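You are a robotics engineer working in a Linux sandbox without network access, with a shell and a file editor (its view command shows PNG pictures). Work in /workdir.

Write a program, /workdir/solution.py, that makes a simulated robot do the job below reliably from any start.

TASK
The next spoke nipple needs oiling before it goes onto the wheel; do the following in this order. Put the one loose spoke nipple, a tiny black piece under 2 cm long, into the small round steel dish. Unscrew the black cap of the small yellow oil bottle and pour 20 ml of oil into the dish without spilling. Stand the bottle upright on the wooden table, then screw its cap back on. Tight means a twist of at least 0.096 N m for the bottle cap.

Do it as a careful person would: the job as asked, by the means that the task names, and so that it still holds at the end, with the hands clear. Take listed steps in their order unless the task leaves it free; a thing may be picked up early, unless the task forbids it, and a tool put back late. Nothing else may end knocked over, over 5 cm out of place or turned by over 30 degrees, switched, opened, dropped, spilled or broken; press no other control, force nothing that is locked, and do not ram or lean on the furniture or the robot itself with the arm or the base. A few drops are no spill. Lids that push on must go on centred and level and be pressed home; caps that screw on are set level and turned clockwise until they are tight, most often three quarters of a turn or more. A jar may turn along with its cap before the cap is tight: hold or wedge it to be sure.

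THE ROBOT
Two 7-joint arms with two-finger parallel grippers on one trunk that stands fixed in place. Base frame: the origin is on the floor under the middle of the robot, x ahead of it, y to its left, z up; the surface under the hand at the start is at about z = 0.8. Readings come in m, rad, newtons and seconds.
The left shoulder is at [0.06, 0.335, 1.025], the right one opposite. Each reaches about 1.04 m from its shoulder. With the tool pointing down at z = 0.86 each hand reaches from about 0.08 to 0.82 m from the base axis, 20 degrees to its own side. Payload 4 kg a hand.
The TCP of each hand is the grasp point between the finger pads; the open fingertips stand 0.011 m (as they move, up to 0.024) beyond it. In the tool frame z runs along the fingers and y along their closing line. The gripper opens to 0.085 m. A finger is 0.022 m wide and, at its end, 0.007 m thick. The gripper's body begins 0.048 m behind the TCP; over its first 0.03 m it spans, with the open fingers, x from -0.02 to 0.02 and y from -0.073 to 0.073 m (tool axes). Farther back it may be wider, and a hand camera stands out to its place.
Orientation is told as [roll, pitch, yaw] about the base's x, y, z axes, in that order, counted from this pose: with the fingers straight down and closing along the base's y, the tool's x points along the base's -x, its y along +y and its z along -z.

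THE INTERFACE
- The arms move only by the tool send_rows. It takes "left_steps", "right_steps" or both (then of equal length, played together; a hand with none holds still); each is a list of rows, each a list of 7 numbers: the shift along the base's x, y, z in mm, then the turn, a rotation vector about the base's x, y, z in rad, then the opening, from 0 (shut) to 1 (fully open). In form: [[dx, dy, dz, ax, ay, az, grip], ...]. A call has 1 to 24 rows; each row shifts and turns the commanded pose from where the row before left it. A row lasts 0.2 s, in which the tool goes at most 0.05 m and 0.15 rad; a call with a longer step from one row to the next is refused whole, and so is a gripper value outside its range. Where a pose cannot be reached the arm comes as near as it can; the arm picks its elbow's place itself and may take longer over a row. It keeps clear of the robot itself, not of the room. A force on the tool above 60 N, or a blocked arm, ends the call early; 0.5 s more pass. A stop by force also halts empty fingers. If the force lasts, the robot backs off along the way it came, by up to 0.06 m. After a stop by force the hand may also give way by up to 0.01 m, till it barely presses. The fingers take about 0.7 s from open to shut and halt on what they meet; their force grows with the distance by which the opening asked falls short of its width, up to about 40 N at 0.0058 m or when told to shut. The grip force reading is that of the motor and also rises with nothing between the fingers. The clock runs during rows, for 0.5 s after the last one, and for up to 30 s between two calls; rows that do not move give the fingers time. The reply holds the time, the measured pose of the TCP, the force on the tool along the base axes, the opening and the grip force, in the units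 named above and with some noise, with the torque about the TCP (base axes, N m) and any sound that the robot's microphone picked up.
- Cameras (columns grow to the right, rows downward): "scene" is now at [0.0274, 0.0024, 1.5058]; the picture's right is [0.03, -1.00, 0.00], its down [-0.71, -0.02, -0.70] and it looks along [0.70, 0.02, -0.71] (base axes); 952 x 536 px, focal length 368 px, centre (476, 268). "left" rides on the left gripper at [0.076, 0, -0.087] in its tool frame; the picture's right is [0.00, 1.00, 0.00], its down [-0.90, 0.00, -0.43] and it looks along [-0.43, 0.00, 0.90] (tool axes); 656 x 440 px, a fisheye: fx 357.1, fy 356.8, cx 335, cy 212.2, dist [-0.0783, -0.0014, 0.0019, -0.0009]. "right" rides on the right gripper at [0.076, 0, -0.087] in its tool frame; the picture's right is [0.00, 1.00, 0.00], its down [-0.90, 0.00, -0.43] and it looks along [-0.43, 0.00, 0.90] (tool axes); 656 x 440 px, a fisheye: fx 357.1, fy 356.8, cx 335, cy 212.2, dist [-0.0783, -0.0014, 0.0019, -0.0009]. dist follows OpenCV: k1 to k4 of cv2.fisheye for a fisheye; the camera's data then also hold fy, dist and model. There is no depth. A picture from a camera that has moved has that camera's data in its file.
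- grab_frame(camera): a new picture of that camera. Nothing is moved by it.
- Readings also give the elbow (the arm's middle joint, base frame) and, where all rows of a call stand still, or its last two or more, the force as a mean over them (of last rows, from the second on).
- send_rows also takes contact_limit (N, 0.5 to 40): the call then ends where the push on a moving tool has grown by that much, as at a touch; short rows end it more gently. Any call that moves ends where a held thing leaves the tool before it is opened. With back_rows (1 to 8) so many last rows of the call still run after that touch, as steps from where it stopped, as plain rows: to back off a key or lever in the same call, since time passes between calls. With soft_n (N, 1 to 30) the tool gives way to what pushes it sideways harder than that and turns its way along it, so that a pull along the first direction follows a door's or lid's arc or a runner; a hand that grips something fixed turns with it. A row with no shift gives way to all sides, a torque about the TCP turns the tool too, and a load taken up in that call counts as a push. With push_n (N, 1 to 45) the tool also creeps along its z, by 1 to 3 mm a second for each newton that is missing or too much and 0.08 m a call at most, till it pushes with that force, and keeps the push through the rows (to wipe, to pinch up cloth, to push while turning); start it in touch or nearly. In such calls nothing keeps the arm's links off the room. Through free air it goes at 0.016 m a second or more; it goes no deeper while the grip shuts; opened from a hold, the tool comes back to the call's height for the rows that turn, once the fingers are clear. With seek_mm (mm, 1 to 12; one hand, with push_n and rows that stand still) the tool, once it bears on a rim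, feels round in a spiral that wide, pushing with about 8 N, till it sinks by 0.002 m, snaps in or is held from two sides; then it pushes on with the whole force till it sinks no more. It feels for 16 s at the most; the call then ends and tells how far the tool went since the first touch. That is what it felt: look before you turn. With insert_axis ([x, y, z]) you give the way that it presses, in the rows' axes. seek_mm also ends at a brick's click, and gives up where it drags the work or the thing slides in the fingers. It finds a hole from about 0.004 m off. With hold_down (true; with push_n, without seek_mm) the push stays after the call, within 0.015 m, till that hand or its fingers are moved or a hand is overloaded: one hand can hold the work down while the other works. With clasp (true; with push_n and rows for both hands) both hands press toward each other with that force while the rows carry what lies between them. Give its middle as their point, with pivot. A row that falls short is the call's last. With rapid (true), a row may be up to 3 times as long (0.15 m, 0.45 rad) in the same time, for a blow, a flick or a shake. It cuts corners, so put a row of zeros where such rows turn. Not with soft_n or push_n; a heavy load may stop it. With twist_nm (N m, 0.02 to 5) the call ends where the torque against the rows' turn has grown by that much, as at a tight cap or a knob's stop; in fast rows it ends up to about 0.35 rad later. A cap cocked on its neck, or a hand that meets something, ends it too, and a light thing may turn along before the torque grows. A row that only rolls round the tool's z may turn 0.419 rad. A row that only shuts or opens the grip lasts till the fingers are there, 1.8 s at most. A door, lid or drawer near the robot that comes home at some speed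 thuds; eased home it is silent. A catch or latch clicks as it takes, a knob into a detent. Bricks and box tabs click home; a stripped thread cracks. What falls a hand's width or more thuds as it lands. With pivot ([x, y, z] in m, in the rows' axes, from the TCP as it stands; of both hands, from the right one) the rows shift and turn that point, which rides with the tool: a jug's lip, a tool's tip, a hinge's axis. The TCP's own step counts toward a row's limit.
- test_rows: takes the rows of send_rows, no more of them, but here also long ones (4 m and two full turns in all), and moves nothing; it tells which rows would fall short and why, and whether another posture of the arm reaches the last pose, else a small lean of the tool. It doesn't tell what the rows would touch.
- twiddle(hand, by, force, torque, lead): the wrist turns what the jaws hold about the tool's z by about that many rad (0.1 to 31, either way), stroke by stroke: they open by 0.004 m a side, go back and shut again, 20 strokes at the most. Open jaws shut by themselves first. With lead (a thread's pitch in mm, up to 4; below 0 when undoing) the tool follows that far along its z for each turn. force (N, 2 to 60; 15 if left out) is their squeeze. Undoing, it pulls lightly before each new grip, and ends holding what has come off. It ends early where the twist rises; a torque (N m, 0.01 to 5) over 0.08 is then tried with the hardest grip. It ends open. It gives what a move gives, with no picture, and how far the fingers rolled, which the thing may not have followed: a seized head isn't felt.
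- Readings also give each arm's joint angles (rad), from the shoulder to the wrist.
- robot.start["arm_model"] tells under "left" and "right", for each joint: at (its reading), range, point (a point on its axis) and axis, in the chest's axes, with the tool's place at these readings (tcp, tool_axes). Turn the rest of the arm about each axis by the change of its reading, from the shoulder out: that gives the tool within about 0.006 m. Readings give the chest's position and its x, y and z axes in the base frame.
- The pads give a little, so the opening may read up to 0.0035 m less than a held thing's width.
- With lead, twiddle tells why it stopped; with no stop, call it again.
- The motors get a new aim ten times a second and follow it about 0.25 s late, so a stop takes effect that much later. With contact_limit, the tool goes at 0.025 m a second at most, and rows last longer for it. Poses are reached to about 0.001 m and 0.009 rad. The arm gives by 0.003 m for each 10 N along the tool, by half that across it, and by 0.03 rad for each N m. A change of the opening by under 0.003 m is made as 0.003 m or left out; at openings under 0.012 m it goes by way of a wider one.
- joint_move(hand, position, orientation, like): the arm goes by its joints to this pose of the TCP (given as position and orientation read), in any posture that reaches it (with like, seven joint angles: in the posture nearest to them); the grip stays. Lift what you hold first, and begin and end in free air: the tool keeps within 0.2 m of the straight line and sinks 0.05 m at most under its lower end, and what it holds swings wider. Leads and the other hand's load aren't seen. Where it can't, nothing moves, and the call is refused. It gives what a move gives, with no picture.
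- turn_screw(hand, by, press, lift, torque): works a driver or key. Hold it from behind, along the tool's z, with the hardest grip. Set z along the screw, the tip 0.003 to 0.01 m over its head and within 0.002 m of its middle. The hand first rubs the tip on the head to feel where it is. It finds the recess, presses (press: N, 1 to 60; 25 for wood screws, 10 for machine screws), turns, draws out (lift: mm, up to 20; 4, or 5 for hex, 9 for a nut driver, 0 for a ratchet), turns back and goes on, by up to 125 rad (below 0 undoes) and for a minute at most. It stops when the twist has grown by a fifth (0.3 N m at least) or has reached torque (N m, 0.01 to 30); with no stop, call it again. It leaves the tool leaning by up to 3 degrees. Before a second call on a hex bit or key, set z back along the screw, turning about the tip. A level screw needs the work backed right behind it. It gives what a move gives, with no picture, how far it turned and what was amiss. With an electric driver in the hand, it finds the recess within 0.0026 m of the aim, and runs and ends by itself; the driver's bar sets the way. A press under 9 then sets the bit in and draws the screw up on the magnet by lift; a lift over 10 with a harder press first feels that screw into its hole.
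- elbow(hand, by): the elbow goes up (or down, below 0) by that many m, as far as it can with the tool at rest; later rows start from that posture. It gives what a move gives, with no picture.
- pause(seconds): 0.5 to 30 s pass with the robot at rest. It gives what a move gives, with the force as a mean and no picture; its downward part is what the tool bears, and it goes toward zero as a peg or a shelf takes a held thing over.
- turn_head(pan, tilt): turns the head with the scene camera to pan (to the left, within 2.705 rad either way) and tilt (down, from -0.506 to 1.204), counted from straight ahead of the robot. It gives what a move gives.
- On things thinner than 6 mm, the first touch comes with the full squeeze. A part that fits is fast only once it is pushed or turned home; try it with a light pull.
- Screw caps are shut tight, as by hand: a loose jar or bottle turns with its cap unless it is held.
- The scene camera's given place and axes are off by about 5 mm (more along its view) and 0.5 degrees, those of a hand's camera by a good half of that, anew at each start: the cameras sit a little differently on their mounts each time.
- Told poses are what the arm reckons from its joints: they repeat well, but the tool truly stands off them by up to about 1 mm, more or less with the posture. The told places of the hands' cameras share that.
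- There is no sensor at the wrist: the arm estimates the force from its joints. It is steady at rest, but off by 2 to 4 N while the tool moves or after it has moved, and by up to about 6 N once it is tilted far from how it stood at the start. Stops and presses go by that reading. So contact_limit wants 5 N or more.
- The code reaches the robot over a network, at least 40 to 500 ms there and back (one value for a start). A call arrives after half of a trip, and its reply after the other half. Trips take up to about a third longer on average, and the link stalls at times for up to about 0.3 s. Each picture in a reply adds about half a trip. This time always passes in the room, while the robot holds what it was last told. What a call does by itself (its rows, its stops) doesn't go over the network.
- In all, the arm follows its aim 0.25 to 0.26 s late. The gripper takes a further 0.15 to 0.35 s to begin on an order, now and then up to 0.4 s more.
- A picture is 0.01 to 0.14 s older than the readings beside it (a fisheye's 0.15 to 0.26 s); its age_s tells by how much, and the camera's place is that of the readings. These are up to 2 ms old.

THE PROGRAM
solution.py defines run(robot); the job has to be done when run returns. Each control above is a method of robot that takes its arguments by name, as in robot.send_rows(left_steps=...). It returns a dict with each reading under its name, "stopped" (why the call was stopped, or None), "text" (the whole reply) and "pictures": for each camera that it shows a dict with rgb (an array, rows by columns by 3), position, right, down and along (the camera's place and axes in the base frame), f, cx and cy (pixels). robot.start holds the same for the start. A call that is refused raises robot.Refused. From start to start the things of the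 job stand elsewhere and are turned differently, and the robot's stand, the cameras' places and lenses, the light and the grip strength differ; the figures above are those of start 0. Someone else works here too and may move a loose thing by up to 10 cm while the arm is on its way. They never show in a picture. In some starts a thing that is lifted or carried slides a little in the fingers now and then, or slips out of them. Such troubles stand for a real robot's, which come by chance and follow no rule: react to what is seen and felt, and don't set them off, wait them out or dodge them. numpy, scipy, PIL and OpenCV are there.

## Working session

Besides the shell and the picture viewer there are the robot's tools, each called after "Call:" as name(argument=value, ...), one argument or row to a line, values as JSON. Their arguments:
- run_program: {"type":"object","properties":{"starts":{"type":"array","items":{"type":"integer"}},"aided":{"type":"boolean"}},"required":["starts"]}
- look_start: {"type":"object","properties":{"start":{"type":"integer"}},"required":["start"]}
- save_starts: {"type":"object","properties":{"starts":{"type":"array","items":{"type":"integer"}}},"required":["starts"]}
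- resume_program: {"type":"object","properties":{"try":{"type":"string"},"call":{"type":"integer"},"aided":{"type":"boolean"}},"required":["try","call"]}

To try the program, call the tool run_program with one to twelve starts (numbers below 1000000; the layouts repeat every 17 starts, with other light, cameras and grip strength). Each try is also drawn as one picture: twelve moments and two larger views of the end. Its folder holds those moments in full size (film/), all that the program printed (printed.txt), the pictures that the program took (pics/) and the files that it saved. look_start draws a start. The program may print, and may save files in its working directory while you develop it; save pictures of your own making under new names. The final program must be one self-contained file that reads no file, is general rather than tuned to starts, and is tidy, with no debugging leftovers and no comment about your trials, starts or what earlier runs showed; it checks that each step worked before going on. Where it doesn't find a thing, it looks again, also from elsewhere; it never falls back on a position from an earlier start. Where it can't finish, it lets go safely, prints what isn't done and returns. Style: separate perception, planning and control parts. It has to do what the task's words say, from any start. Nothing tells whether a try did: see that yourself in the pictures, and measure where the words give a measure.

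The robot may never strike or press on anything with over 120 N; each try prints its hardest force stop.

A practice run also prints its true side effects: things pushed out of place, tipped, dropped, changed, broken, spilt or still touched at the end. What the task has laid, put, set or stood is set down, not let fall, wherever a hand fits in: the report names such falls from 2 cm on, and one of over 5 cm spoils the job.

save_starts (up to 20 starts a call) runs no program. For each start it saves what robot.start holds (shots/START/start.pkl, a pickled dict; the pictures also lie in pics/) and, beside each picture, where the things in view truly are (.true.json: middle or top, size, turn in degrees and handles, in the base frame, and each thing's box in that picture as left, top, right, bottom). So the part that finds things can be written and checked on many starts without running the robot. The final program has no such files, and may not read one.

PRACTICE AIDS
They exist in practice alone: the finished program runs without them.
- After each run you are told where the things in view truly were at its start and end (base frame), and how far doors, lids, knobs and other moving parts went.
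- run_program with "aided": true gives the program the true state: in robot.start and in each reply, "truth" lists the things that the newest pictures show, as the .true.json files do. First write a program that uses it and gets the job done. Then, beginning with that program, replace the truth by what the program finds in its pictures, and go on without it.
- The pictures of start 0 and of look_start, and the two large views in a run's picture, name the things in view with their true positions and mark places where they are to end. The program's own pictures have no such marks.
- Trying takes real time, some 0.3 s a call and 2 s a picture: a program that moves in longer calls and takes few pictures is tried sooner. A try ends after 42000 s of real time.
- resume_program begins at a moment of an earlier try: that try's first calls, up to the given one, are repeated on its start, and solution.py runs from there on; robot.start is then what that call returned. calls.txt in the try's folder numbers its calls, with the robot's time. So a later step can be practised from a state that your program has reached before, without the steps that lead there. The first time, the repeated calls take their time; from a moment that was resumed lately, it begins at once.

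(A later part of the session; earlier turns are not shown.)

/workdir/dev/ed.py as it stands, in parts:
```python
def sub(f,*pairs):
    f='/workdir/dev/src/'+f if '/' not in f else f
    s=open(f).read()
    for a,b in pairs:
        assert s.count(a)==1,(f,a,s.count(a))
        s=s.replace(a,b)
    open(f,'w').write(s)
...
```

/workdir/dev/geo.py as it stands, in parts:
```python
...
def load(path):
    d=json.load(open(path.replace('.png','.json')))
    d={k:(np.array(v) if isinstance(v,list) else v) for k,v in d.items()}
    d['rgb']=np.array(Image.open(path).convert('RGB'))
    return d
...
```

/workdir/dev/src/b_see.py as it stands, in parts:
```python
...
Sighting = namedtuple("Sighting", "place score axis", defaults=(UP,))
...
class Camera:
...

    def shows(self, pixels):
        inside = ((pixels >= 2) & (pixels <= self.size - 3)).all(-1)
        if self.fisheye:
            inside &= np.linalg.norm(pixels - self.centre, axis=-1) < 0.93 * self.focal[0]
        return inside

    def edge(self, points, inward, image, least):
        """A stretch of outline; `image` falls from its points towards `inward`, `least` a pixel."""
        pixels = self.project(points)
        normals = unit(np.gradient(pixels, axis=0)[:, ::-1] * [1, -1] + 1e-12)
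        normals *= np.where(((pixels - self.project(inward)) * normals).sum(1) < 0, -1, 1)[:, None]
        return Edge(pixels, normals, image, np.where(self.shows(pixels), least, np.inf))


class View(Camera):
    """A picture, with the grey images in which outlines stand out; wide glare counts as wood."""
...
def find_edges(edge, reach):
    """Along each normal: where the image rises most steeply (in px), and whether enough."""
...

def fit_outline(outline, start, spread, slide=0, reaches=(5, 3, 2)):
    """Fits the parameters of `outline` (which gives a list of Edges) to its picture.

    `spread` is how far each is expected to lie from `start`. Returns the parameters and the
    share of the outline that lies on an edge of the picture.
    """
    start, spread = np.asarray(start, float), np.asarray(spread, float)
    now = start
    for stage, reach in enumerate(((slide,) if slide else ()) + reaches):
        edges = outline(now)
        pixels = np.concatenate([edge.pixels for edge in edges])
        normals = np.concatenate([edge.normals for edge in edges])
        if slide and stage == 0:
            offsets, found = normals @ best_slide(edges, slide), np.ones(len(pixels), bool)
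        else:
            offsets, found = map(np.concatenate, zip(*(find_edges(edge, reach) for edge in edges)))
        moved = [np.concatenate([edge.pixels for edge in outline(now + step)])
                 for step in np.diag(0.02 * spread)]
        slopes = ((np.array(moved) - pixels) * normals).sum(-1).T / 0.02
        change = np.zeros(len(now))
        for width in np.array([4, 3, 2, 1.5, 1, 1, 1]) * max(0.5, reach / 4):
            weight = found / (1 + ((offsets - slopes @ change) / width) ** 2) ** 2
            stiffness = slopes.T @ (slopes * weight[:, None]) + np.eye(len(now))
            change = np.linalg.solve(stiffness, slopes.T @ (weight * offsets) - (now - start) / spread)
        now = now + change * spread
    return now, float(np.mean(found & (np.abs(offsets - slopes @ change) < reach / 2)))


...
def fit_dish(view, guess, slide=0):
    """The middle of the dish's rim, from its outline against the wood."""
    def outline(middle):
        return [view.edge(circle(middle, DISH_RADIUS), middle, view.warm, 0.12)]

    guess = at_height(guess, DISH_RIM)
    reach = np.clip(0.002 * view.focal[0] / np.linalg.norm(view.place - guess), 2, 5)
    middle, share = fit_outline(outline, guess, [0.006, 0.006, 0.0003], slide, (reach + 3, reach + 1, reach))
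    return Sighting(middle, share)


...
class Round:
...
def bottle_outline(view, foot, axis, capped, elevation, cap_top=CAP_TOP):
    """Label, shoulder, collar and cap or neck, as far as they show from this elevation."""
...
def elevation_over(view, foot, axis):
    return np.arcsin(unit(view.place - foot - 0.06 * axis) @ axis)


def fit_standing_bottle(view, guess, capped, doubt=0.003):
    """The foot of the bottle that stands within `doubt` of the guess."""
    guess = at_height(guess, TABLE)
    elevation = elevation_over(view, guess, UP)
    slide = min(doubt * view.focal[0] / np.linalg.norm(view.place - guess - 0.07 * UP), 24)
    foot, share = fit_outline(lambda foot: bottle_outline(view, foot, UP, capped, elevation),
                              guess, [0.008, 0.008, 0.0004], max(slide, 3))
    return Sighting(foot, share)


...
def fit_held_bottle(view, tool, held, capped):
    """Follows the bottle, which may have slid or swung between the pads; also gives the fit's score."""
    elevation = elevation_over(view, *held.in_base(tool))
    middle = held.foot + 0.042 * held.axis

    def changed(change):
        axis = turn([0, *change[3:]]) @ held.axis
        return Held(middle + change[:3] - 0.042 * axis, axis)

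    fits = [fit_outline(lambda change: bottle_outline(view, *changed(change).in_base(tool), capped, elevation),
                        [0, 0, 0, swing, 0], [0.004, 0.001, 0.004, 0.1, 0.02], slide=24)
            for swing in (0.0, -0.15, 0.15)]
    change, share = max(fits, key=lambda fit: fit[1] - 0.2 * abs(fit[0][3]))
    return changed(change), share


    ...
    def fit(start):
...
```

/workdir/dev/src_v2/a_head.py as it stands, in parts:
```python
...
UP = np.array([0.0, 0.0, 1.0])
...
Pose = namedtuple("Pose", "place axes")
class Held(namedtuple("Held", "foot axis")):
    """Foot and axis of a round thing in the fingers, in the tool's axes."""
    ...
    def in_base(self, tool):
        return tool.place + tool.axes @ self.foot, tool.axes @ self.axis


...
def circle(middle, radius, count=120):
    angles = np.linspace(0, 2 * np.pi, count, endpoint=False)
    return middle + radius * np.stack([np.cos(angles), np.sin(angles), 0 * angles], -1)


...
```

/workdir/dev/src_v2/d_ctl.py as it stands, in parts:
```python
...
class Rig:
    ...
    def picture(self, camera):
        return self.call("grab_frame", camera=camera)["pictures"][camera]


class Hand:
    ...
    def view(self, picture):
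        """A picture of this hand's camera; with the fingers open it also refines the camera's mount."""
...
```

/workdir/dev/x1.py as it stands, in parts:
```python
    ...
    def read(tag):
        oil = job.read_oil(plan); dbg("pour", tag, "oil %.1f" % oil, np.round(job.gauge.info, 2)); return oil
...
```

```bash
cd /workdir; python3 dev/chk.py 023; cut -c1-230 runs/023_start53/log.txt | grep -v -E "pour |mount|posture" | sed -n 12,75p
```

```text
023_start4 | cap z 26.1 | bot -40,15 -41,15 | sunk 11 | tw -7.7 4.7 0.0 | proud -0.0 | oil 98:17.2/16.8 99:18.0/17.6 100:19.0/18.0 101:20.4/18.8 101:20.4/19.2 | n 5 | reach 0
023_start53 | bottle MOVED 111 | cap z 23.0 | bot -43,14 -41,12 -56,21 | sunk 11 | tw -7.0 4.8 0.0 | proud -0.2 | oil 99:15.5/18.0 100:16.0/18.4 102:17.9/20.0 102:18.3/20.9 103:18.4/20.9 | n 6 | reach 0 | SETBACK the left hand was stopped in row 4 (left hand): the held thing left the tool; the commanded pose is now the measured one
023_start56 | bottle MOVED 275 | cap z 26.0 | bot -42,16 -40,16 -41,15 | sunk 2 11 | tw -7.0 4.9 0.0 | proud -0.2 | oil 101:14.9/15.6 103:16.0/16.4 106:18.3/18.8 107:20.3/20.0 | n 6 | reach 0 | SETBACK the left hand was stopped in row 9 (left hand): the held thing left the tool; the commanded pose is now the measured one
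023_start58 | bottle MOVED 66 | cap z 25.9 | bot -42,18 -41,15 -43,11 | sunk 10 | tw -7.0 4.7 0.0 | proud -0.6 | oil 99:15.4/16.4 101:16.0/18.0 102:16.5/18.4 104:19.7/19.6 | n 6 | reach 0 | SETBACK the bottle is not between the fingers
023_start59 | cap z 33.8 26.6 | bot -39,15 -43,3 | sunk 1 11 | tw -7.5 4.8 0.0 | proud -0.2 | oil 97:14.8/16.4 99:15.2/16.8 100:18.0/18.8 101:18.9/19.6 102:20.1/20.5 | n 7 | reach 0 | SETBACK the cap has slid in the fingers
023_start62 | cap z 25.9 | bot -42,16 -42,14 -43,14 | sunk 11 | tw -7.2 4.7 0.0 | proud -0.2 | oil 99:14.6/16.4 101:15.4/16.8 103:17.6/19.6 104:18.9/19.6 104:19.8/20.0 | n 6 | reach 0 | SETBACK the left hand was stopped in row 4 (left hand): the held thing left the tool; the commanded pose is now the measured one
[ 26  31.4] STEP unscrew_cap
[ 30  39.3] sight bottle <0.5338 0.2060 0.7999 s0.92 hU> T [0.534, 0.206, 0.846] tilt 0 z [0.8, 0.893]
[ 32  41.5] confirm bottle <0.5341 0.2054 0.7988 s0.95 hU> T [0.534, 0.206, 0.846] tilt 0 z [0.8, 0.893]
[ 34  43.6] close on <0.5338 0.2053 0.7988 s0.99 hU> T [0.534, 0.206, 0.846] tilt 0 z [0.8, 0.893]
[ 36  46.2] seated 0.0971
[ 36  46.2] spot [0.48 0.11 0.8 ]
[ 39  49.8] held bottle [-42.6834  -0.0492  13.5997] [ 0.9746 -0.0021 -0.2239] 0.9800 T centre [ 3.5 -0.5  1.6] tilt 2
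[ 41  53.4] send_rows left [0.481  0.1135 0.8437] w 0.0364 q7 2.8960 stopped in row 7 (left hand): TOUCH
[ 43  54.8] close on <0.4809 0.1102 0.7990 s0.94 hU> T [0.481, 0.111, 0.846] tilt 0 z [0.8, 0.893]
[ 47  60.9] neck <0.4798 0.1114 0.8000 s0.86 hU> left says [0.4808 0.1102 0.799 ] T [0.481, 0.111, 0.847] tilt 0 z [0.8, 0.893]
[ 52 101.0] twiddle right [0.4798 0.1106 0.9141] w 0.0172 q7 2.7450 fingers rolled: -6.981 | strokes: 3 | stopped: it has come off its thread and is still held
[ 55 104.6] STEP pour_oil
[ 57 109.6] send_rows left [0.4803 0.1125 0.8844] w 0.0128 q7 2.8270 stopped in row 4 (left hand): the held thing left the tool; the commanded pose is now the measured one
[ 57 109.6] SETBACK the left hand was stopped in row 4 (left hand): the held thing left the tool; the commanded pose is now the measured one
[ 57 109.6] STEP pour_oil
[ 62 115.8] sight bottle <0.4795 0.1089 0.8000 s0.80 hU> T [0.48, 0.109, 0.846] tilt 0 z [0.8, 0.893]
[ 64 118.0] confirm bottle <0.4790 0.1091 0.7997 s0.50 hU> T [0.48, 0.109, 0.846] tilt 0 z [0.8, 0.893]
[ 66 120.0] close on <0.4797 0.1085 0.7994 s0.86 hU> T [0.48, 0.109, 0.846] tilt 0 z [0.8, 0.893]
[ 74 129.4] sight dish <0.4220 -0.0353 0.8210 s0.90 hU> <0.5149 -0.1385 0.8203 s0.14 hU> T [0.424, -0.035, 0.811] tilt 0 z [0.8, 0.821]
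[ 75 129.4] held bottle [-40.5333  -0.1643  12.0798] [ 0.9303  0.0025 -0.3668] 0.3500 T centre [-11.5  -0.3   7.7] tilt 0
[ 78 134.9] follow dish <0.4384 -0.0369 0.8206 s0.61 hU>
[ 80 135.9] follow dish <0.4386 -0.0370 0.8207 s0.65 hU>
[ 82 136.9] follow dish <0.4385 -0.0369 0.8207 s0.68 hU>
[ 84 137.8] follow dish <0.4385 -0.0370 0.8206 s0.61 hU>
[ 86 138.9] follow dish <0.4385 -0.0370 0.8207 s0.65 hU>
[ 88 139.8] follow dish <0.4385 -0.0369 0.8206 s0.70 hU>
[ 90 140.9] follow dish <0.4385 -0.0369 0.8206 s0.74 hU>
[ 92 141.9] follow dish <0.4386 -0.0369 0.8206 s0.66 hU>
[ 94 142.9] follow dish <0.4385 -0.0369 0.8206 s0.62 hU>
[ 96 143.9] follow dish <0.4385 -0.0369 0.8205 s0.67 hU>
[ 99 146.3] follow dish <0.4385 -0.0370 0.8205 s0.63 hU>
[102 148.7] follow dish <0.4385 -0.0369 0.8205 s0.61 hU>
[105 151.1] follow dish <0.4386 -0.0370 0.8205 s0.60 hU>
[108 153.5] follow dish <0.4386 -0.0369 0.8205 s0.60 hU>
[111 158.2] tilted bottle [-53.6871   0.4338  19.3982] [ 0.9595 -0.0027 -0.2819] 0.6700 T centre [-10.5   1.    7.5] tilt 78
[113 162.2] follow dish <0.4385 -0.0370 0.8206 s0.62 hU>
[113 162.2] rest 99.00 oil 15.5 18.0 [ 0.993  0.715  6.    96.   ]
[117 171.8] tilted bottle [-54.1397  -0.2543  19.3196] [ 0.9599 -0.0018 -0.2803] 0.6300 T centre [-11.1  -0.3   7.3] tilt 79
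[119 175.7] follow dish <0.4385 -0.0369 0.8206 s0.71 hU>
[119 175.7] rest 100.35 oil 16.0 18.4 [ 0.996  0.731  5.9   97.   ]
[123 185.2] tilted bottle [-53.9747   0.0102  19.7753] [ 0.9601 -0.0014 -0.2795] 0.6400 T centre [-10.3   0.5   8.1] tilt 80
[125 189.2] follow dish <0.4385 -0.0370 0.8205 s0.77 hU>
[125 189.2] rest 101.65 oil 17.9 20.0 [ 0.998  0.796  5.5   98.   ]
[129 198.8] tilted bottle [-46.1385   0.2362  15.8234] [ 0.9418 -0.0018 -0.3363] 0.3700 T centre [-10.4   0.1   6.2] tilt 80
[131 202.7] follow dish <0.4385 -0.0369 0.8206 s0.77 hU>
[131 202.7] rest 102.21 oil 18.3 20.9 [ 0.999  0.81   5.3   96.   ]
[135 212.3] tilted bottle [-47.5662  -0.1195  16.6979] [ 0.9424  0.0018 -0.3344] 0.4100 T centre [-10.8  -0.1   6.2] tilt 81
[137 216.2] follow dish <0.4385 -0.0369 0.8206 s0.72 hU>
[137 216.2] rest 102.61 oil 18.4 20.9 [ 0.998  0.815  5.3   92.   ]
[139 220.6] STEP stand_bottle
[141 222.8] held bottle [-56.2954   0.3255  21.3585] [ 0.9502 -0.0039 -0.3115] 0.7300 T centre [-10.9  -0.1   6.2] tilt 3
[143 225.9] send_rows left [0.4804 0.112  0.859 ] w 0.0364 q7 2.8260 stopped in row 6 (left hand): TOUCH
[145 227.3] close on <0.4811 0.1099 0.7998 s0.80 hU> T [0.481, 0.11, 0.846] tilt 0 z [0.8, 0.893]
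[150 232.1] STEP screw_cap_on
[150 232.1] spot [0.4815 0.1098 0.8   ]
[153 236.5] neck <0.4806 0.1108 0.8000 s0.71 hU> left says [0.4815 0.1098 0.7995] T [0.482, 0.11, 0.847] tilt 0 z [0.8, 0.893]
[153 236.5] held cap [-1.2385 -0.2156 23.0047] [-0. -0. -1.] 0.8000 T centre [-1.1 -0.4 14. ] tilt 2
[157 240.6] above T [0.481, 0.11, 0.906] tilt 2 z [0.898, 0.914] T [0.482, 0.11, 0.847] tilt 0 z [0.8, 0.893]
[158 242.8] sunk 0.0109 T [0.481, 0.11, 0.892] tilt 1 z [0.883, 0.9]
[159 261.7] twiddle right [0.4805 0.1115 0.9029] w 0.0264 q7 -1.2080 fingers rolled: 4.765 | strokes: 3 | stopped: the twist at the wrist rose to the torque asked for
[160 273.6] twiddle right [0.4805 0.1117 0.9031] w 0.0264 q7 -1.2810 fingers rolled: 0.035 | strokes: 2 | stopped: the twist at the wrist rose to the torque asked for
[164 279.9] proud -0.0002 T [0.482, 0.11, 0.889] tilt 0 z [0.881, 0.897]
[164 279.9] STEP clear_hands
```

View /workdir/runs/023_start53/film.png

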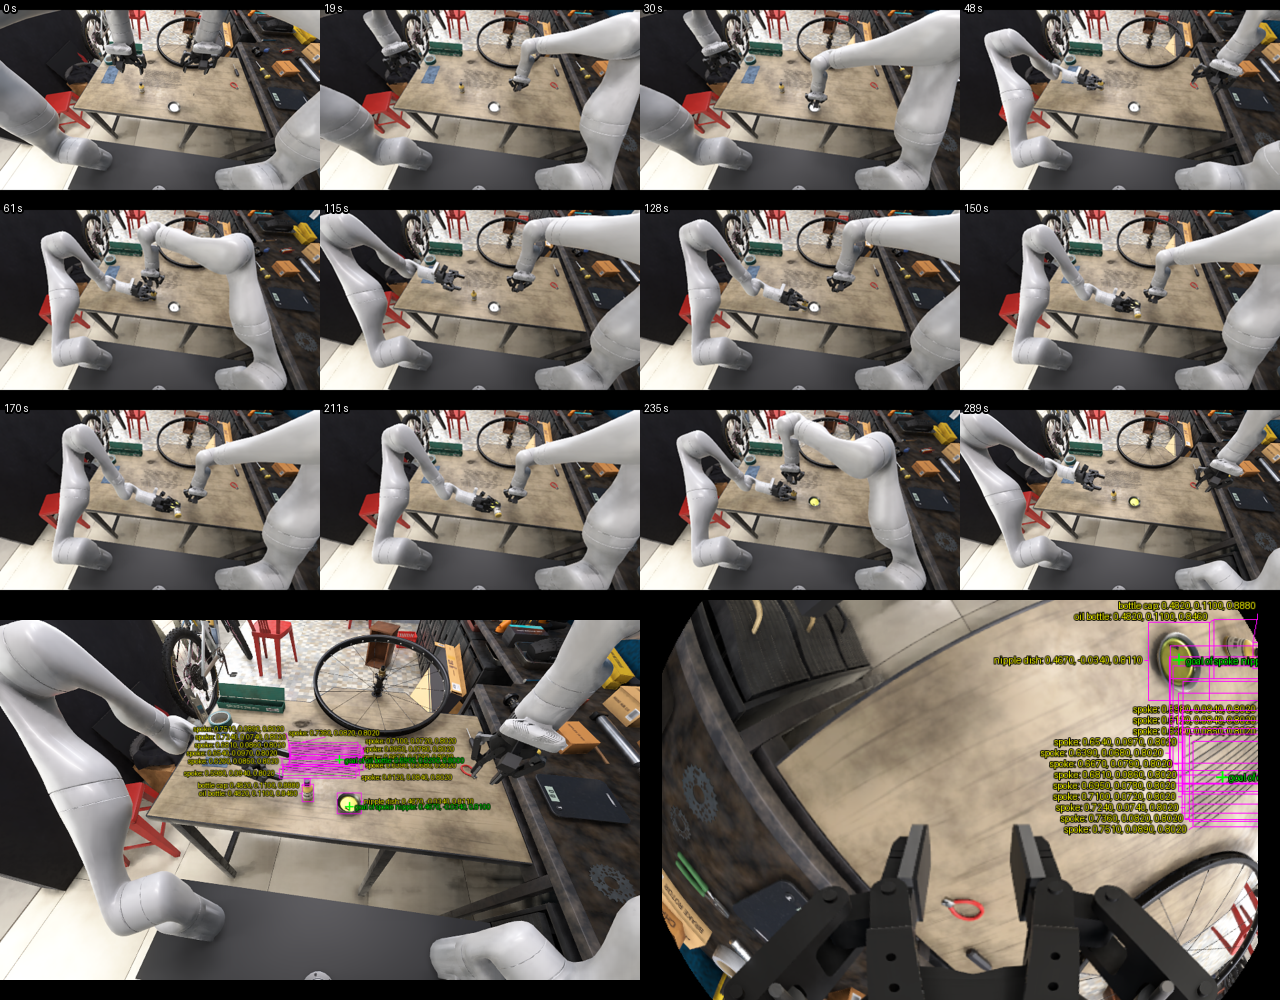

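```bash
cd /workdir; for s in 58 56 62 59; do echo == $s; cut -c1-200 runs/023_start$s/log.txt | grep -v -E "pour |mount|posture|follow dish|twiddle|rest " | grep -B7 -A8 SETBACK; done; grep -h "tilted" runs/023*/log.txt | cut -c28- | awk 'NR%3==0'
```

```text
== 58
[103 173.1] tilted bottle [-41.5681   0.1087  14.4234] [ 0.9594  0.0049 -0.2821] 0.8700 T centre [ 3.7 -0.1  0.9] tilt 79
[109 187.5] tilted bottle [-41.5461   0.3092  14.4991] [ 0.9594  0.002  -0.282 ] 0.9000 T centre [4.2 0.4 1.4] tilt 81
[115 201.8] tilted bottle [-41.6912   0.5019  14.5496] [ 0.9602  0.0027 -0.2791] 0.8400 T centre [4.3 0.7 1.5] tilt 82
[119 210.9] STEP stand_bottle
[121 213.9] held bottle [-43.4442   0.7872  11.2584] [ 0.9739  0.0054 -0.227 ] 0.8300 T centre [ 3.4  0.5 -0.5] tilt 3
[123 217.9] send_rows left [0.4708 0.1201 0.8434] w 0.0359 q7 1.8660 stopped in row 7 (left hand): TOUCH
[125 219.4] close on <0.4696 0.1282 0.7997 s0.46 hU> T [0.47, 0.128, 0.846] tilt 0 z [0.8, 0.893]
[125 219.4] SETBACK the bottle is not between the fingers
[125 219.4] STEP stand_bottle
[130 225.9] sight bottle <0.4710 0.1282 0.8000 s0.75 hU> T [0.47, 0.128, 0.846] tilt 0 z [0.8, 0.893]
[132 228.2] confirm bottle <0.4701 0.1288 0.7997 s0.51 hU> T [0.47, 0.128, 0.846] tilt 0 z [0.8, 0.893]
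[134 230.3] close on <0.4699 0.1286 0.7991 s0.57 hU> T [0.47, 0.128, 0.846] tilt 0 z [0.8, 0.893]
[136 232.8] STEP screw_cap_on
[136 232.8] spot [0.4694 0.1285 0.8   ]
[139 238.2] neck <0.4698 0.1280 0.8000 s0.74 hU> left says [0.4694 0.1285 0.7992] T [0.47, 0.128, 0.847] tilt 0 z [0.8, 0.893]
[139 238.2] held cap [ 0.4722  0.4122 25.9262] [-0. -0. -1.] 0.7200 T centre [ 0.9  0.7 17.5] tilt 0
== 56
[ 37  56.3] spot [0.45 0.14 0.8 ]
[ 40  60.9] held bottle [-41.5781  -0.0866  16.1288] [ 0.9633 -0.0039 -0.2686] 0.9000 T centre [ 4.2 -0.5  3.6] tilt 0
[ 42  65.0] send_rows left [0.45   0.1446 0.8433] w 0.0371 q7 2.9510 stopped in row 6 (left hand): TOUCH
[ 44  66.6] close on <0.4499 0.1412 0.7993 s0.92 hU> T [0.45, 0.141, 0.846] tilt 0 z [0.8, 0.893]
[ 48  73.9] neck <0.4489 0.1412 0.7999 s0.92 hU> left says [0.4502 0.1412 0.7993] T [0.45, 0.141, 0.847] tilt 0 z [0.8, 0.893]
[ 56 119.6] STEP pour_oil
[ 59 127.8] send_rows left [0.3801 0.0044 0.8838] w 0.0131 q7 3.0600 stopped in row 9 (left hand): the held thing left the tool; the commanded pose is now the measured one
[ 59 127.8] SETBACK the left hand was stopped in row 9 (left hand): the held thing left the tool; the commanded pose is now the measured one
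[ 59 127.8] STEP pour_oil
[ 64 135.3] sight bottle <0.3816 0.0214 0.7999 s0.65 hU> T [0.381, 0.024, 0.846] tilt 0 z [0.8, 0.893]
[ 66 139.2] confirm bottle <0.3811 0.0235 0.7994 s0.60 hU> T [0.381, 0.024, 0.846] tilt 0 z [0.8, 0.893]
[ 68 141.7] close on <0.3809 0.0243 0.7993 s0.83 hU> T [0.381, 0.024, 0.846] tilt 0 z [0.8, 0.893]
[ 75 151.4] sight dish <0.4055 -0.0729 0.8206 s0.97 hU> <0.4963 -0.1761 0.8203 s0.20 hU> T [0.407, -0.072, 0.811] tilt 0 z [0.8, 0.821]
[ 76 151.4] held bottle [-40.4534  -0.1265  15.5013] [ 0.9617  0.0015 -0.2742] 0.9400 T centre [ 4.  -0.7  3.1] tilt 0
[111 187.7] tilted bottle [-40.1816  -0.4428  14.9918] [ 0.9589 -0.0009 -0.2838] 0.8000 T centre [4.3 0.2 2.4] tilt 80
[117 202.9] tilted bottle [-39.9513  -0.6441  14.9287] [ 0.9592  0.0001 -0.2826] 0.8400 T centre [ 5.1 -0.1  2.3] tilt 82
== 62
[ 26  32.5] STEP unscrew_cap
[ 30  39.3] sight bottle <0.4564 0.2151 0.8000 s0.90 hU> T [0.456, 0.216, 0.846] tilt 0 z [0.8, 0.893]
[ 32  41.4] confirm bottle <0.4567 0.2158 0.7989 s0.96 hU> T [0.456, 0.216, 0.846] tilt 0 z [0.8, 0.893]
[ 34  43.3] close on <0.4562 0.2162 0.7987 s0.95 hU> T [0.456, 0.216, 0.846] tilt 0 z [0.8, 0.893]
[ 36  45.8] seated 0.0972
[ 36  45.8] spot [0.42 0.16 0.8 ]
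[ 37  48.0] send_rows left [0.4568 0.2199 0.8772] w 0.0256 q7 2.8590 stopped in row 4 (left hand): the held thing left the tool; the commanded pose is now the measured one
[ 37  48.0] SETBACK the left hand was stopped in row 4 (left hand): the held thing left the tool; the commanded pose is now the measured one
[ 37  48.0] STEP unscrew_cap
[ 42  53.9] sight bottle <0.4576 0.2154 0.7999 s0.84 hU> T [0.457, 0.216, 0.846] tilt 0 z [0.8, 0.893]
[ 44  56.0] confirm bottle <0.4580 0.2154 0.7991 s0.95 hU> T [0.457, 0.216, 0.846] tilt 0 z [0.8, 0.893]
[ 46  57.9] close on <0.4578 0.2161 0.7987 s0.94 hU> T [0.457, 0.216, 0.846] tilt 0 z [0.8, 0.893]
[ 48  60.0] spot [0.43 0.15 0.8 ]
[ 51  63.3] held bottle [-42.4611  -0.5126  15.6234] [ 0.9647  0.0005 -0.2634] 0.9400 T centre [4.1 0.2 2.9] tilt 0
[ 53  66.8] send_rows left [0.4302 0.1541 0.8437] w 0.0364 q7 3.0190 stopped in row 6 (left hand): TOUCH
[ 55  68.2] close on <0.4305 0.1502 0.7989 s0.98 hU> T [0.43, 0.15, 0.846] tilt 0 z [0.8, 0.893]
== 59
[119 248.1] send_rows left [0.3416 0.1146 0.8425] w 0.0360 q7 2.7140 stopped in row 5 (left hand): TOUCH
[121 249.8] close on <0.3430 0.1205 0.7997 s0.84 hU> T [0.343, 0.121, 0.846] tilt 0 z [0.8, 0.893]
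[125 254.9] STEP screw_cap_on
[125 254.9] spot [0.3435 0.1204 0.8   ]
[128 261.4] neck <0.3430 0.1208 0.8000 s0.76 hU> left says [0.3435 0.1204 0.7999] T [0.343, 0.121, 0.847] tilt 0 z [0.8, 0.893]
[128 261.4] held cap [ 0.3957  0.2973 33.8544] [-0. -0. -1.] 0.8000 T centre [ 0.3  0.3 25.6] tilt 0
[132 272.0] send_rows right [ 0.4499 -0.1996  0.8342] w 0.0172 q7 1.4730 stopped in row 10 (right hand): TOUCH
[134 275.4] SETBACK the cap has slid in the fingers
[134 275.4] STEP screw_cap_on
[140 288.4] sight cap <0.4497 -0.2002 0.8080 s1.00 hU> <0.5484 -0.3069 0.8078 s0.40 h51> T [0.45, -0.199, 0.808] tilt 0 z [0.8, 0.816]
[142 291.3] confirm cap <0.4496 -0.1997 0.8084 s1.00 hU> <0.4834 -0.2395 0.8080 s0.36 h59> T [0.45, -0.199, 0.808] tilt 0 z [0.8, 0.816]
[146 298.9] send_rows right [ 0.4499 -0.1999  0.8228] w 0.0360 q7 2.7490 stopped in row 7 (right hand): TOUCH
[151 307.0] sight bottle <0.3442 0.1188 0.7999 s0.79 hU> T [0.343, 0.121, 0.846] tilt 0 z [0.8, 0.893]
[153 310.1] confirm bottle <0.3437 0.1195 0.7996 s0.84 hU> T [0.343, 0.121, 0.846] tilt 0 z [0.8, 0.893]
[155 312.7] close on <0.3436 0.1203 0.7998 s0.79 hU> T [0.343, 0.121, 0.846] tilt 0 z [0.8, 0.893]
[157 316.1] spot [0.3449 0.12   0.8   ]
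-40.6677   0.7739  16.0073] [ 0.9611 -0.0012 -0.2761] 0.9200 T centre [ 4.6 -1.4  2.6] tilt 78
-53.6871   0.4338  19.3982] [ 0.9595 -0.0027 -0.2819] 0.6700 T centre [-10.5   1.    7.5] tilt 78
-46.1385   0.2362  15.8234] [ 0.9418 -0.0018 -0.3363] 0.3700 T centre [-10.4   0.1   6.2] tilt 80
-39.9513  -0.6441  14.9287] [ 0.9592  0.0001 -0.2826] 0.8400 T centre [ 5.1 -0.1  2.3] tilt 82
-41.5418   0.3113  14.1897] [ 0.9593  0.0021 -0.2822] 0.8700 T centre [ 4.2 -0.4  1. ] tilt 78
-41.6912   0.5019  14.5496] [ 0.9602  0.0027 -0.2791] 0.8400 T centre [4.3 0.7 1.5] tilt 82
-41.0064  -0.4168   4.365 ] [ 0.9762  0.0031 -0.2168] 0.7500 T centre [ 4.1 -0.6 -6.3] tilt 80
-41.2509  -0.6287  13.6924] [ 0.9685 -0.0011 -0.2491] 0.7100 T centre [3.3 0.4 3.2] tilt 78
-41.2422  -0.6983  13.4769] [ 0.9691 -0.0008 -0.2467] 0.7500 T centre [3.5 0.1 2.7] tilt 83
```

```bash
cd /workdir; ls runs/023_start58/pics/*left.png | tail -9 | xargs -n1 basename | tr '\n' ' '; echo; ls runs/023_start53/pics/*left.png | xargs -n1 basename | tr '\n' ' '; grep mount runs/023_start5[38]/log.txt; cat dev/mont.py; head -c 600 runs/023_start58/pics/000_left.json; sed -n 118,128p runs/023_start58/calls.txt | cut -c1-200
```

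```text
131_left.png 138_left.png 145_left.png 149_left.png 155_left.png 157_left.png 159_left.png 161_left.png 176_left.png 
000_left.png 036_left.png 039_left.png 041_left.png 043_left.png 047_left.png 052_left.png 054_left.png 066_left.png 075_left.png 077_left.png 079_left.png 083_left.png 090_left.png 130_left.png 137_left.png 144_left.png 151_left.png 158_left.png 165_left.png 169_left.png 174_left.png 191_left.png runs/023_start53/log.txt:[  0   0.0] mount left [-3.584  -0.832   1.3667  0.5159 -0.0639  1.5024] 0.8900
runs/023_start53/log.txt:[  0   0.0] mount right [-0.6886 -0.8808 -8.3756 -0.7377 -0.4004 -0.4112] 1.0000
runs/023_start58/log.txt:[  0   0.0] mount left [-0.3475  0.9527  0.5689  0.6871  1.1402  0.7106] 1.0000
runs/023_start58/log.txt:[  0   0.0] mount right [ 2.0471  2.2949 -1.0658 -0.9245  0.9651 -0.2906] 0.9200
runs/023_start58/log.txt:[  4  11.0] mount right [ 2.3396  2.2538 -1.3185 -0.7572  1.0611 -0.962 ] 1.0000
import sys
from PIL import Image, ImageDraw
def mont(paths,out,cols=3,scale=1.0,crop=None):
    ims=[Image.open(p).convert('RGB') for p in paths]
    if crop: ims=[i.crop(crop) for i in ims]
    w=int(max(i.width for i in ims)*scale); h=int(max(i.height for i in ims)*scale)
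    rows=(len(ims)+cols-1)//cols
    W=Image.new('RGB',(w*cols,h*rows))
    for k,(i,p) in enumerate(zip(ims,paths)):
        i=i.resize((int(i.width*scale),int(i.height*scale)),Image.BICUBIC)
        ImageDraw.Draw(i).text((3,3),p.split('/')[-1],fill=(255,0,255))
        W.paste(i,((k%cols)*w,(k//cols)*h))
    W.save(out)
if __name__=='__main__':
    import argparse
    a=argparse.ArgumentParser(); a.add_argument('paths',nargs='+'); a.add_argument('-o',default='/tmp/a.png'); a.add_argument('-c',type=int,default=3); a.add_argument('-s',type=float,default=1.0); a.add_argument('--crop')
    x=a.parse_args(); mont(x.paths,x.o,x.c,x.s,tuple(map(int,x.crop.split(','))) if x.crop else None)
{"position": [0.3346, 0.2055, 1.1748], "right": [-0.0004, 1.0, -0.0008], "down": [0.9015, 0.0007, 0.4327], "along": [0.4327, -0.0005, -0.9015], "f": 357.1, "cx": 335.0, "cy": 212.2, "fy": 356.8, "dist": [-0.0783, -0.0014, 0.0019, -0.0009], "model": "fisheye", "age_s": 0.188}118 209.0 s send_rows
119 210.9 s send_rows
120 213.9 s send_rows
121 214.1 s grab_frame
122 215.8 s send_rows
123 217.9 s send_rows
124 219.4 s send_rows
125 219.6 s grab_frame
126 221.2 s send_rows
127 222.9 s send_rows
128 224.6 s send_rows
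```

```bash
cd /workdir/dev; cat > t_.py <<'E'
import sys,glob,re
exec(open('src/a_head.py').read()+open('src/b_see.py').read())
import geo
from PIL import Image, ImageDraw
dbg=lambda *a:0
tiles=[]
M={58:np.array([-0.3475,0.9527,0.5689,0.6871,1.1402,0.7106])/1e3,53:np.array([-3.584,-0.832,1.3667,0.5159,-0.0639,1.5024])/1e3}
for s,n,t in [(58,149,(0.47,0.128)),(58,157,(0.47,0.128)),(58,159,(0.47,0.128)),(53,77,(0.48,0.109)),(53,79,(0.48,0.109)),(53,90,None)]:
    v=View(geo.load('../runs/023_start%d/pics/%03d_left.png'%(s,n)),M[s])
    im=Image.fromarray(v.rgb.astype(np.uint8)).crop((190,0,480,400)).resize((435,600),Image.BICUBIC); d=ImageDraw.Draw(im)
    if t:
        f=fit_standing_bottle(v,np.array([*t,0.8]),False); print(s,n,f.score)
        for e in bottle_outline(v,f.place,UP,False,elevation_over(v,f.place,UP)):
            o,ok=find_edges(e,2); ok&=abs(o)<1
            for p,k in zip((e.pixels-[190,0]+0.5)*1.5,ok): d.ellipse([p[0]-1,p[1]-1,p[0]+1,p[1]+1],fill='blue' if k else 'red')
    tiles.append(np.array(im))
Image.fromarray(np.vstack([np.hstack(tiles[:3]),np.hstack(tiles[3:])])).save('/tmp/a.png')
E
python3 t_.py
```

```text
58 149 0.45098039215686275
58 157 0.5205479452054794
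58 159 0.5714285714285714
53 77 0.5
53 79 0.8650793650793651
```

View /tmp/a.png

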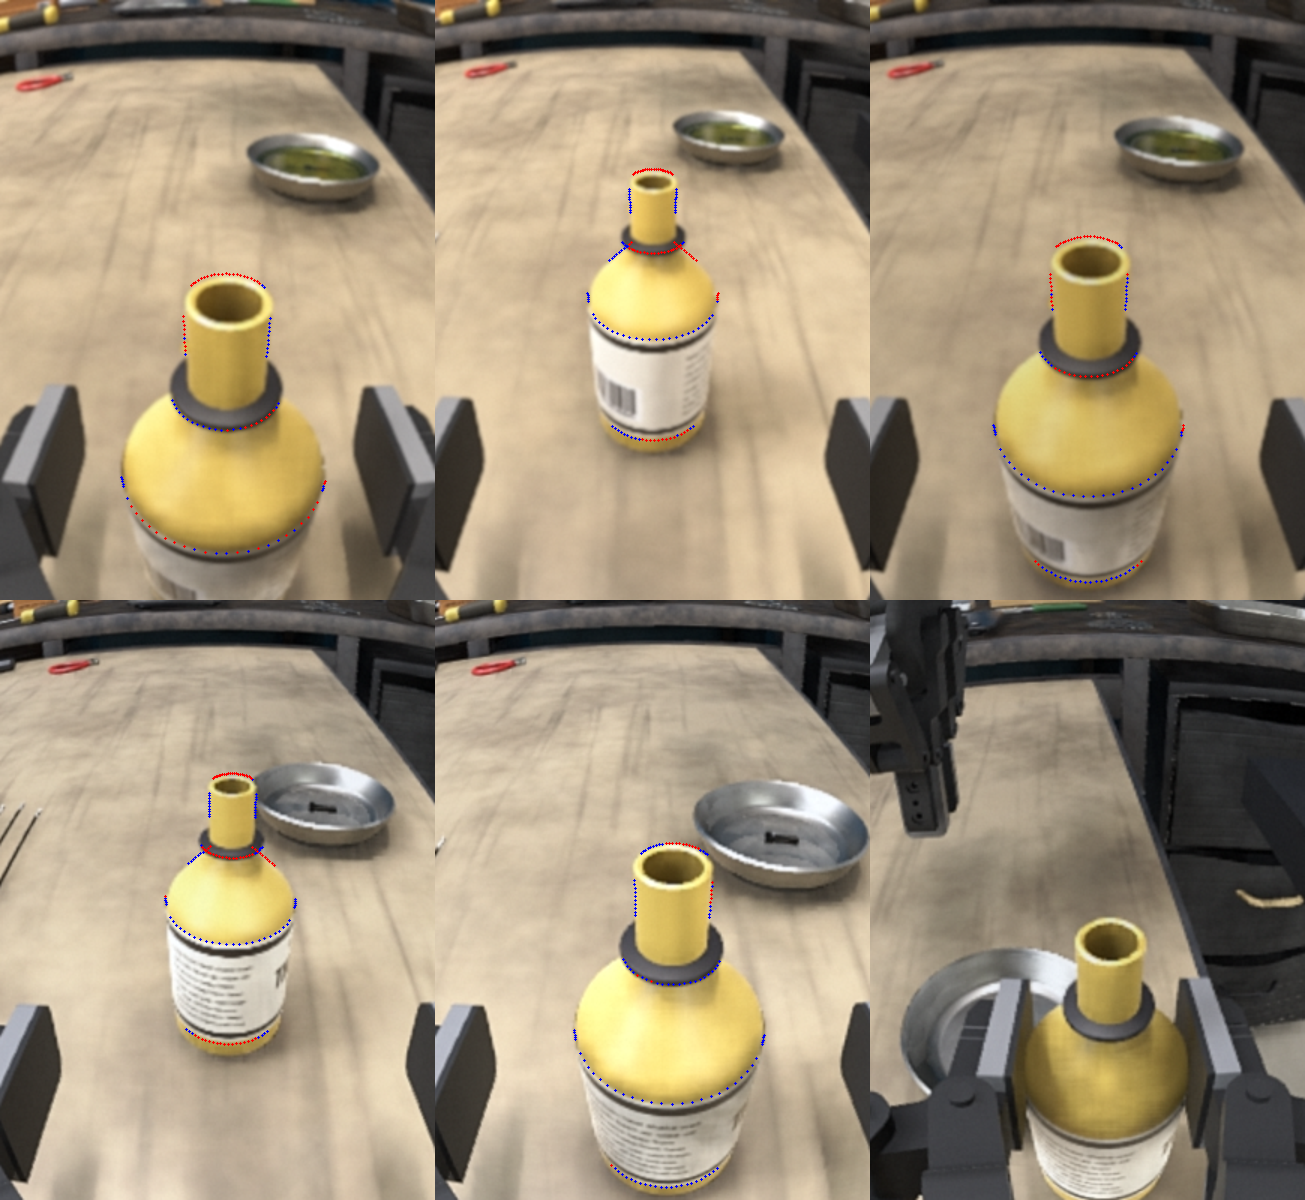

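```bash
cd /workdir/dev; cat > t_.py <<'E'
from ed import *
sub('b_see.py',
('''def fit_outline(outline, start, spread, slide=0, reaches=(5, 3, 2)):
    """Fits the parameters of `outline` (which gives a list of Edges) to its picture.

    `spread` is how far each is expected to lie from `start`. Returns the parameters and the
    share of the outline that lies on an edge of the picture.
    """
    start, spread = np.asarray(start, float), np.asarray(spread, float)
    now = start
    for stage, reach in enumerate(((slide,) if slide else ()) + reaches):
''','''def fit_outline(outline, start, spread, slide=0, play=2):
    """Fits the parameters of `outline` (which gives a list of Edges) to its picture.

    `spread` is how far each is expected to lie from `start`. The outline may first slide by `slide` px.
    Returns the parameters and the share of the outline that lies in a band of `play` px round an edge.
    """
    start, spread = np.asarray(start, float), np.asarray(spread, float)
    now, play = start, np.clip(play, 2, 5)
    for stage, reach in enumerate(((slide,) if slide else ()) + (play + 3, play + 1, play)):
'''),
('''    def shows(self, pixels):''','''    def span(self, length, place):
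        """How many px a length takes up at a place."""
        return length * self.focal[0] / np.linalg.norm(self.place - place)

    def shows(self, pixels):'''),
('''    reach = np.clip(0.002 * view.focal[0] / np.linalg.norm(view.place - guess), 2, 5)
    middle, share = fit_outline(outline, guess, [0.006, 0.006, 0.0003], slide, (reach + 3, reach + 1, reach))
    return Sighting(middle, share)
''','''    return Sighting(*fit_outline(outline, guess, [0.006, 0.006, 0.0003], slide, view.span(0.002, guess)))
'''),
('''    slide = min(doubt * view.focal[0] / np.linalg.norm(view.place - guess - 0.07 * UP), 24)
    foot, share = fit_outline(lambda foot: bottle_outline(view, foot, UP, capped, elevation),
                              guess, [0.008, 0.008, 0.0004], max(slide, 3))
    return Sighting(foot, share)
''','''    slide, play = view.span(np.array([doubt, 0.0012]), guess + 0.07 * UP)
    return Sighting(*fit_outline(lambda foot: bottle_outline(view, foot, UP, capped, elevation),
                                 guess, [0.008, 0.008, 0.0004], np.clip(slide, 3, 24), play))
'''),
('''    fits = [fit_outline(lambda change: bottle_outline(view, *changed(change).in_base(tool), capped, elevation),
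                        [0, 0, 0, swing, 0], [0.004, 0.001, 0.004, 0.1, 0.02], slide=24)
            for swing in (0.0, -0.15, 0.15)]
    change, share = max(fits, key=lambda fit: fit[1] - 0.2 * abs(fit[0][3]))
    return changed(change), share
''','''    fits = []
    for x, z, swing in [(0, 0, 0), (0, 0, -0.15), (0, 0, 0.15), *circle(np.zeros(3), 0.013, 6)]:
        fits.append(fit_outline(lambda change: bottle_outline(view, *changed(change).in_base(tool), capped, elevation),
                                [x, 0, z, swing, 0], [0.004, 0.001, 0.004, 0.1, 0.02], slide=24, play=3))
        if fits[-1][1] > 0.8:
            break
    change, share = max(fits, key=lambda fit: fit[1] - 0.2 * abs(fit[0][3]))
    return changed(change), share
'''))
E
python3 t_.py; cat > thb.py <<'E'
import sys,glob,re,time,json
exec(open('src/a_head.py').read()+open('src/b_see.py').read())
import geo
dbg=lambda *a:0
np.set_printoptions(precision=1,suppress=True,linewidth=200)
Rc=np.column_stack([[0,1,0],[-0.9015,0,-0.4327],[-0.4327,0,0.9015]])
for run,ns in [('023_start53',[47,90,130,137,144,151,158,165]),('023_start58',[145,138,131]),('023_start59',None)]:
    m=re.findall(r'mount left \[([^]]*)\]',open('../runs/%s/log.txt'%run).read())[-1]; M=np.array(m.split(),float)/1e3
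    fs=sorted(glob.glob('../runs/%s/pics/*left.png'%run))
    for f in ([f for f in fs if int(f[-12:-9]) in ns] if ns else fs[6:13]):
        p=geo.load(f); v=View(p,M); A=np.column_stack([p['right'],p['down'],p['along']])@Rc.T
        tool=Pose(np.array(p['position'])-A@[0.076,0,-0.087],A)
        t=time.time(); h,s=fit_held_bottle(v,tool,Held(np.array([-0.0406,0,0.0149]),np.array([0.966,0,-0.259])),f.endswith('047_left.png'))
        print(f[-27:],(h.foot+0.046*h.axis)*1000,np.degrees(np.arcsin(h.axis[2])).round(1),'%.2f %.1fs'%(s,time.time()-t))
M={58:np.array([-0.3475,0.9527,0.5689,0.6871,1.1402,0.7106])/1e3,53:np.array([-3.584,-0.832,1.3667,0.5159,-0.0639,1.5024])/1e3}
for s,n,t in [(58,149,(0.47,0.128)),(58,157,(0.47,0.128)),(58,159,(0.47,0.128)),(58,176,(0.47,0.128)),(53,77,(0.48,0.109)),(53,79,(0.48,0.109)),(53,66,(0.481,0.111)),(53,191,(0.482,0.11))]:
    v=View(geo.load('../runs/023_start%d/pics/%03d_left.png'%(s,n)),M[s]); print(s,n,['%.2f'%fit_standing_bottle(v,np.array([*t,0.8]),c).score for c in (False,True)])
E
python3 thb.py
```

```text
3_start53/pics/047_left.png [1.7 0.4 2.2] -12.8 1.00 0.0s
3_start53/pics/090_left.png [-15.2   0.6   9.4] -14.5 0.90 0.3s
3_start53/pics/130_left.png [-10.9   0.2   5.9] -16.0 0.86 0.1s
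3_start53/pics/137_left.png [-11.1   0.3   6.2] -15.8 0.84 0.1s
3_start53/pics/144_left.png [-11.1   0.3   6.1] -15.9 0.87 0.1s
3_start53/pics/151_left.png [-9.9 -0.1  4.4] -20.5 0.77 0.4s
3_start53/pics/158_left.png [-10.1   0.    4.5] -20.3 0.75 0.4s
3_start53/pics/165_left.png [-13.5   0.4   6.5] -17.9 0.76 0.4s
3_start58/pics/131_left.png [2.6 0.4 0.4] -16.3 0.91 0.0s
3_start58/pics/138_left.png [2.5 0.4 0.4] -16.2 0.90 0.0s
3_start58/pics/145_left.png [ 1.   0.3 -0.6] -13.0 0.84 0.0s
3_start59/pics/064_left.png [4.2 0.1 1.5] -16.5 0.87 0.0s
3_start59/pics/106_left.png [ 2.4  0.1 -3.2] -11.9 0.90 0.0s
3_start59/pics/114_left.png [ 2.3  0.2 -6.8] -11.5 0.92 0.0s
3_start59/pics/121_left.png [ 2.2  0.1 -6.8] -11.5 0.90 0.0s
3_start59/pics/129_left.png [ 2.3  0.2 -6.9] -11.5 0.87 0.0s
3_start59/pics/136_left.png [ 2.3  0.1 -6.8] -11.5 0.87 0.0s
3_start59/pics/143_left.png [ 2.3  0.2 -6.9] -11.4 0.89 0.0s
58 149 ['0.86', '0.57']
58 157 ['0.68', '0.55']
58 159 ['0.85', '0.63']
58 176 ['0.63', '0.98']
53 77 ['0.80', '0.66']
53 79 ['0.85', '0.65']
53 66 ['0.97', '0.66']
53 191 ['0.65', '0.92']
```

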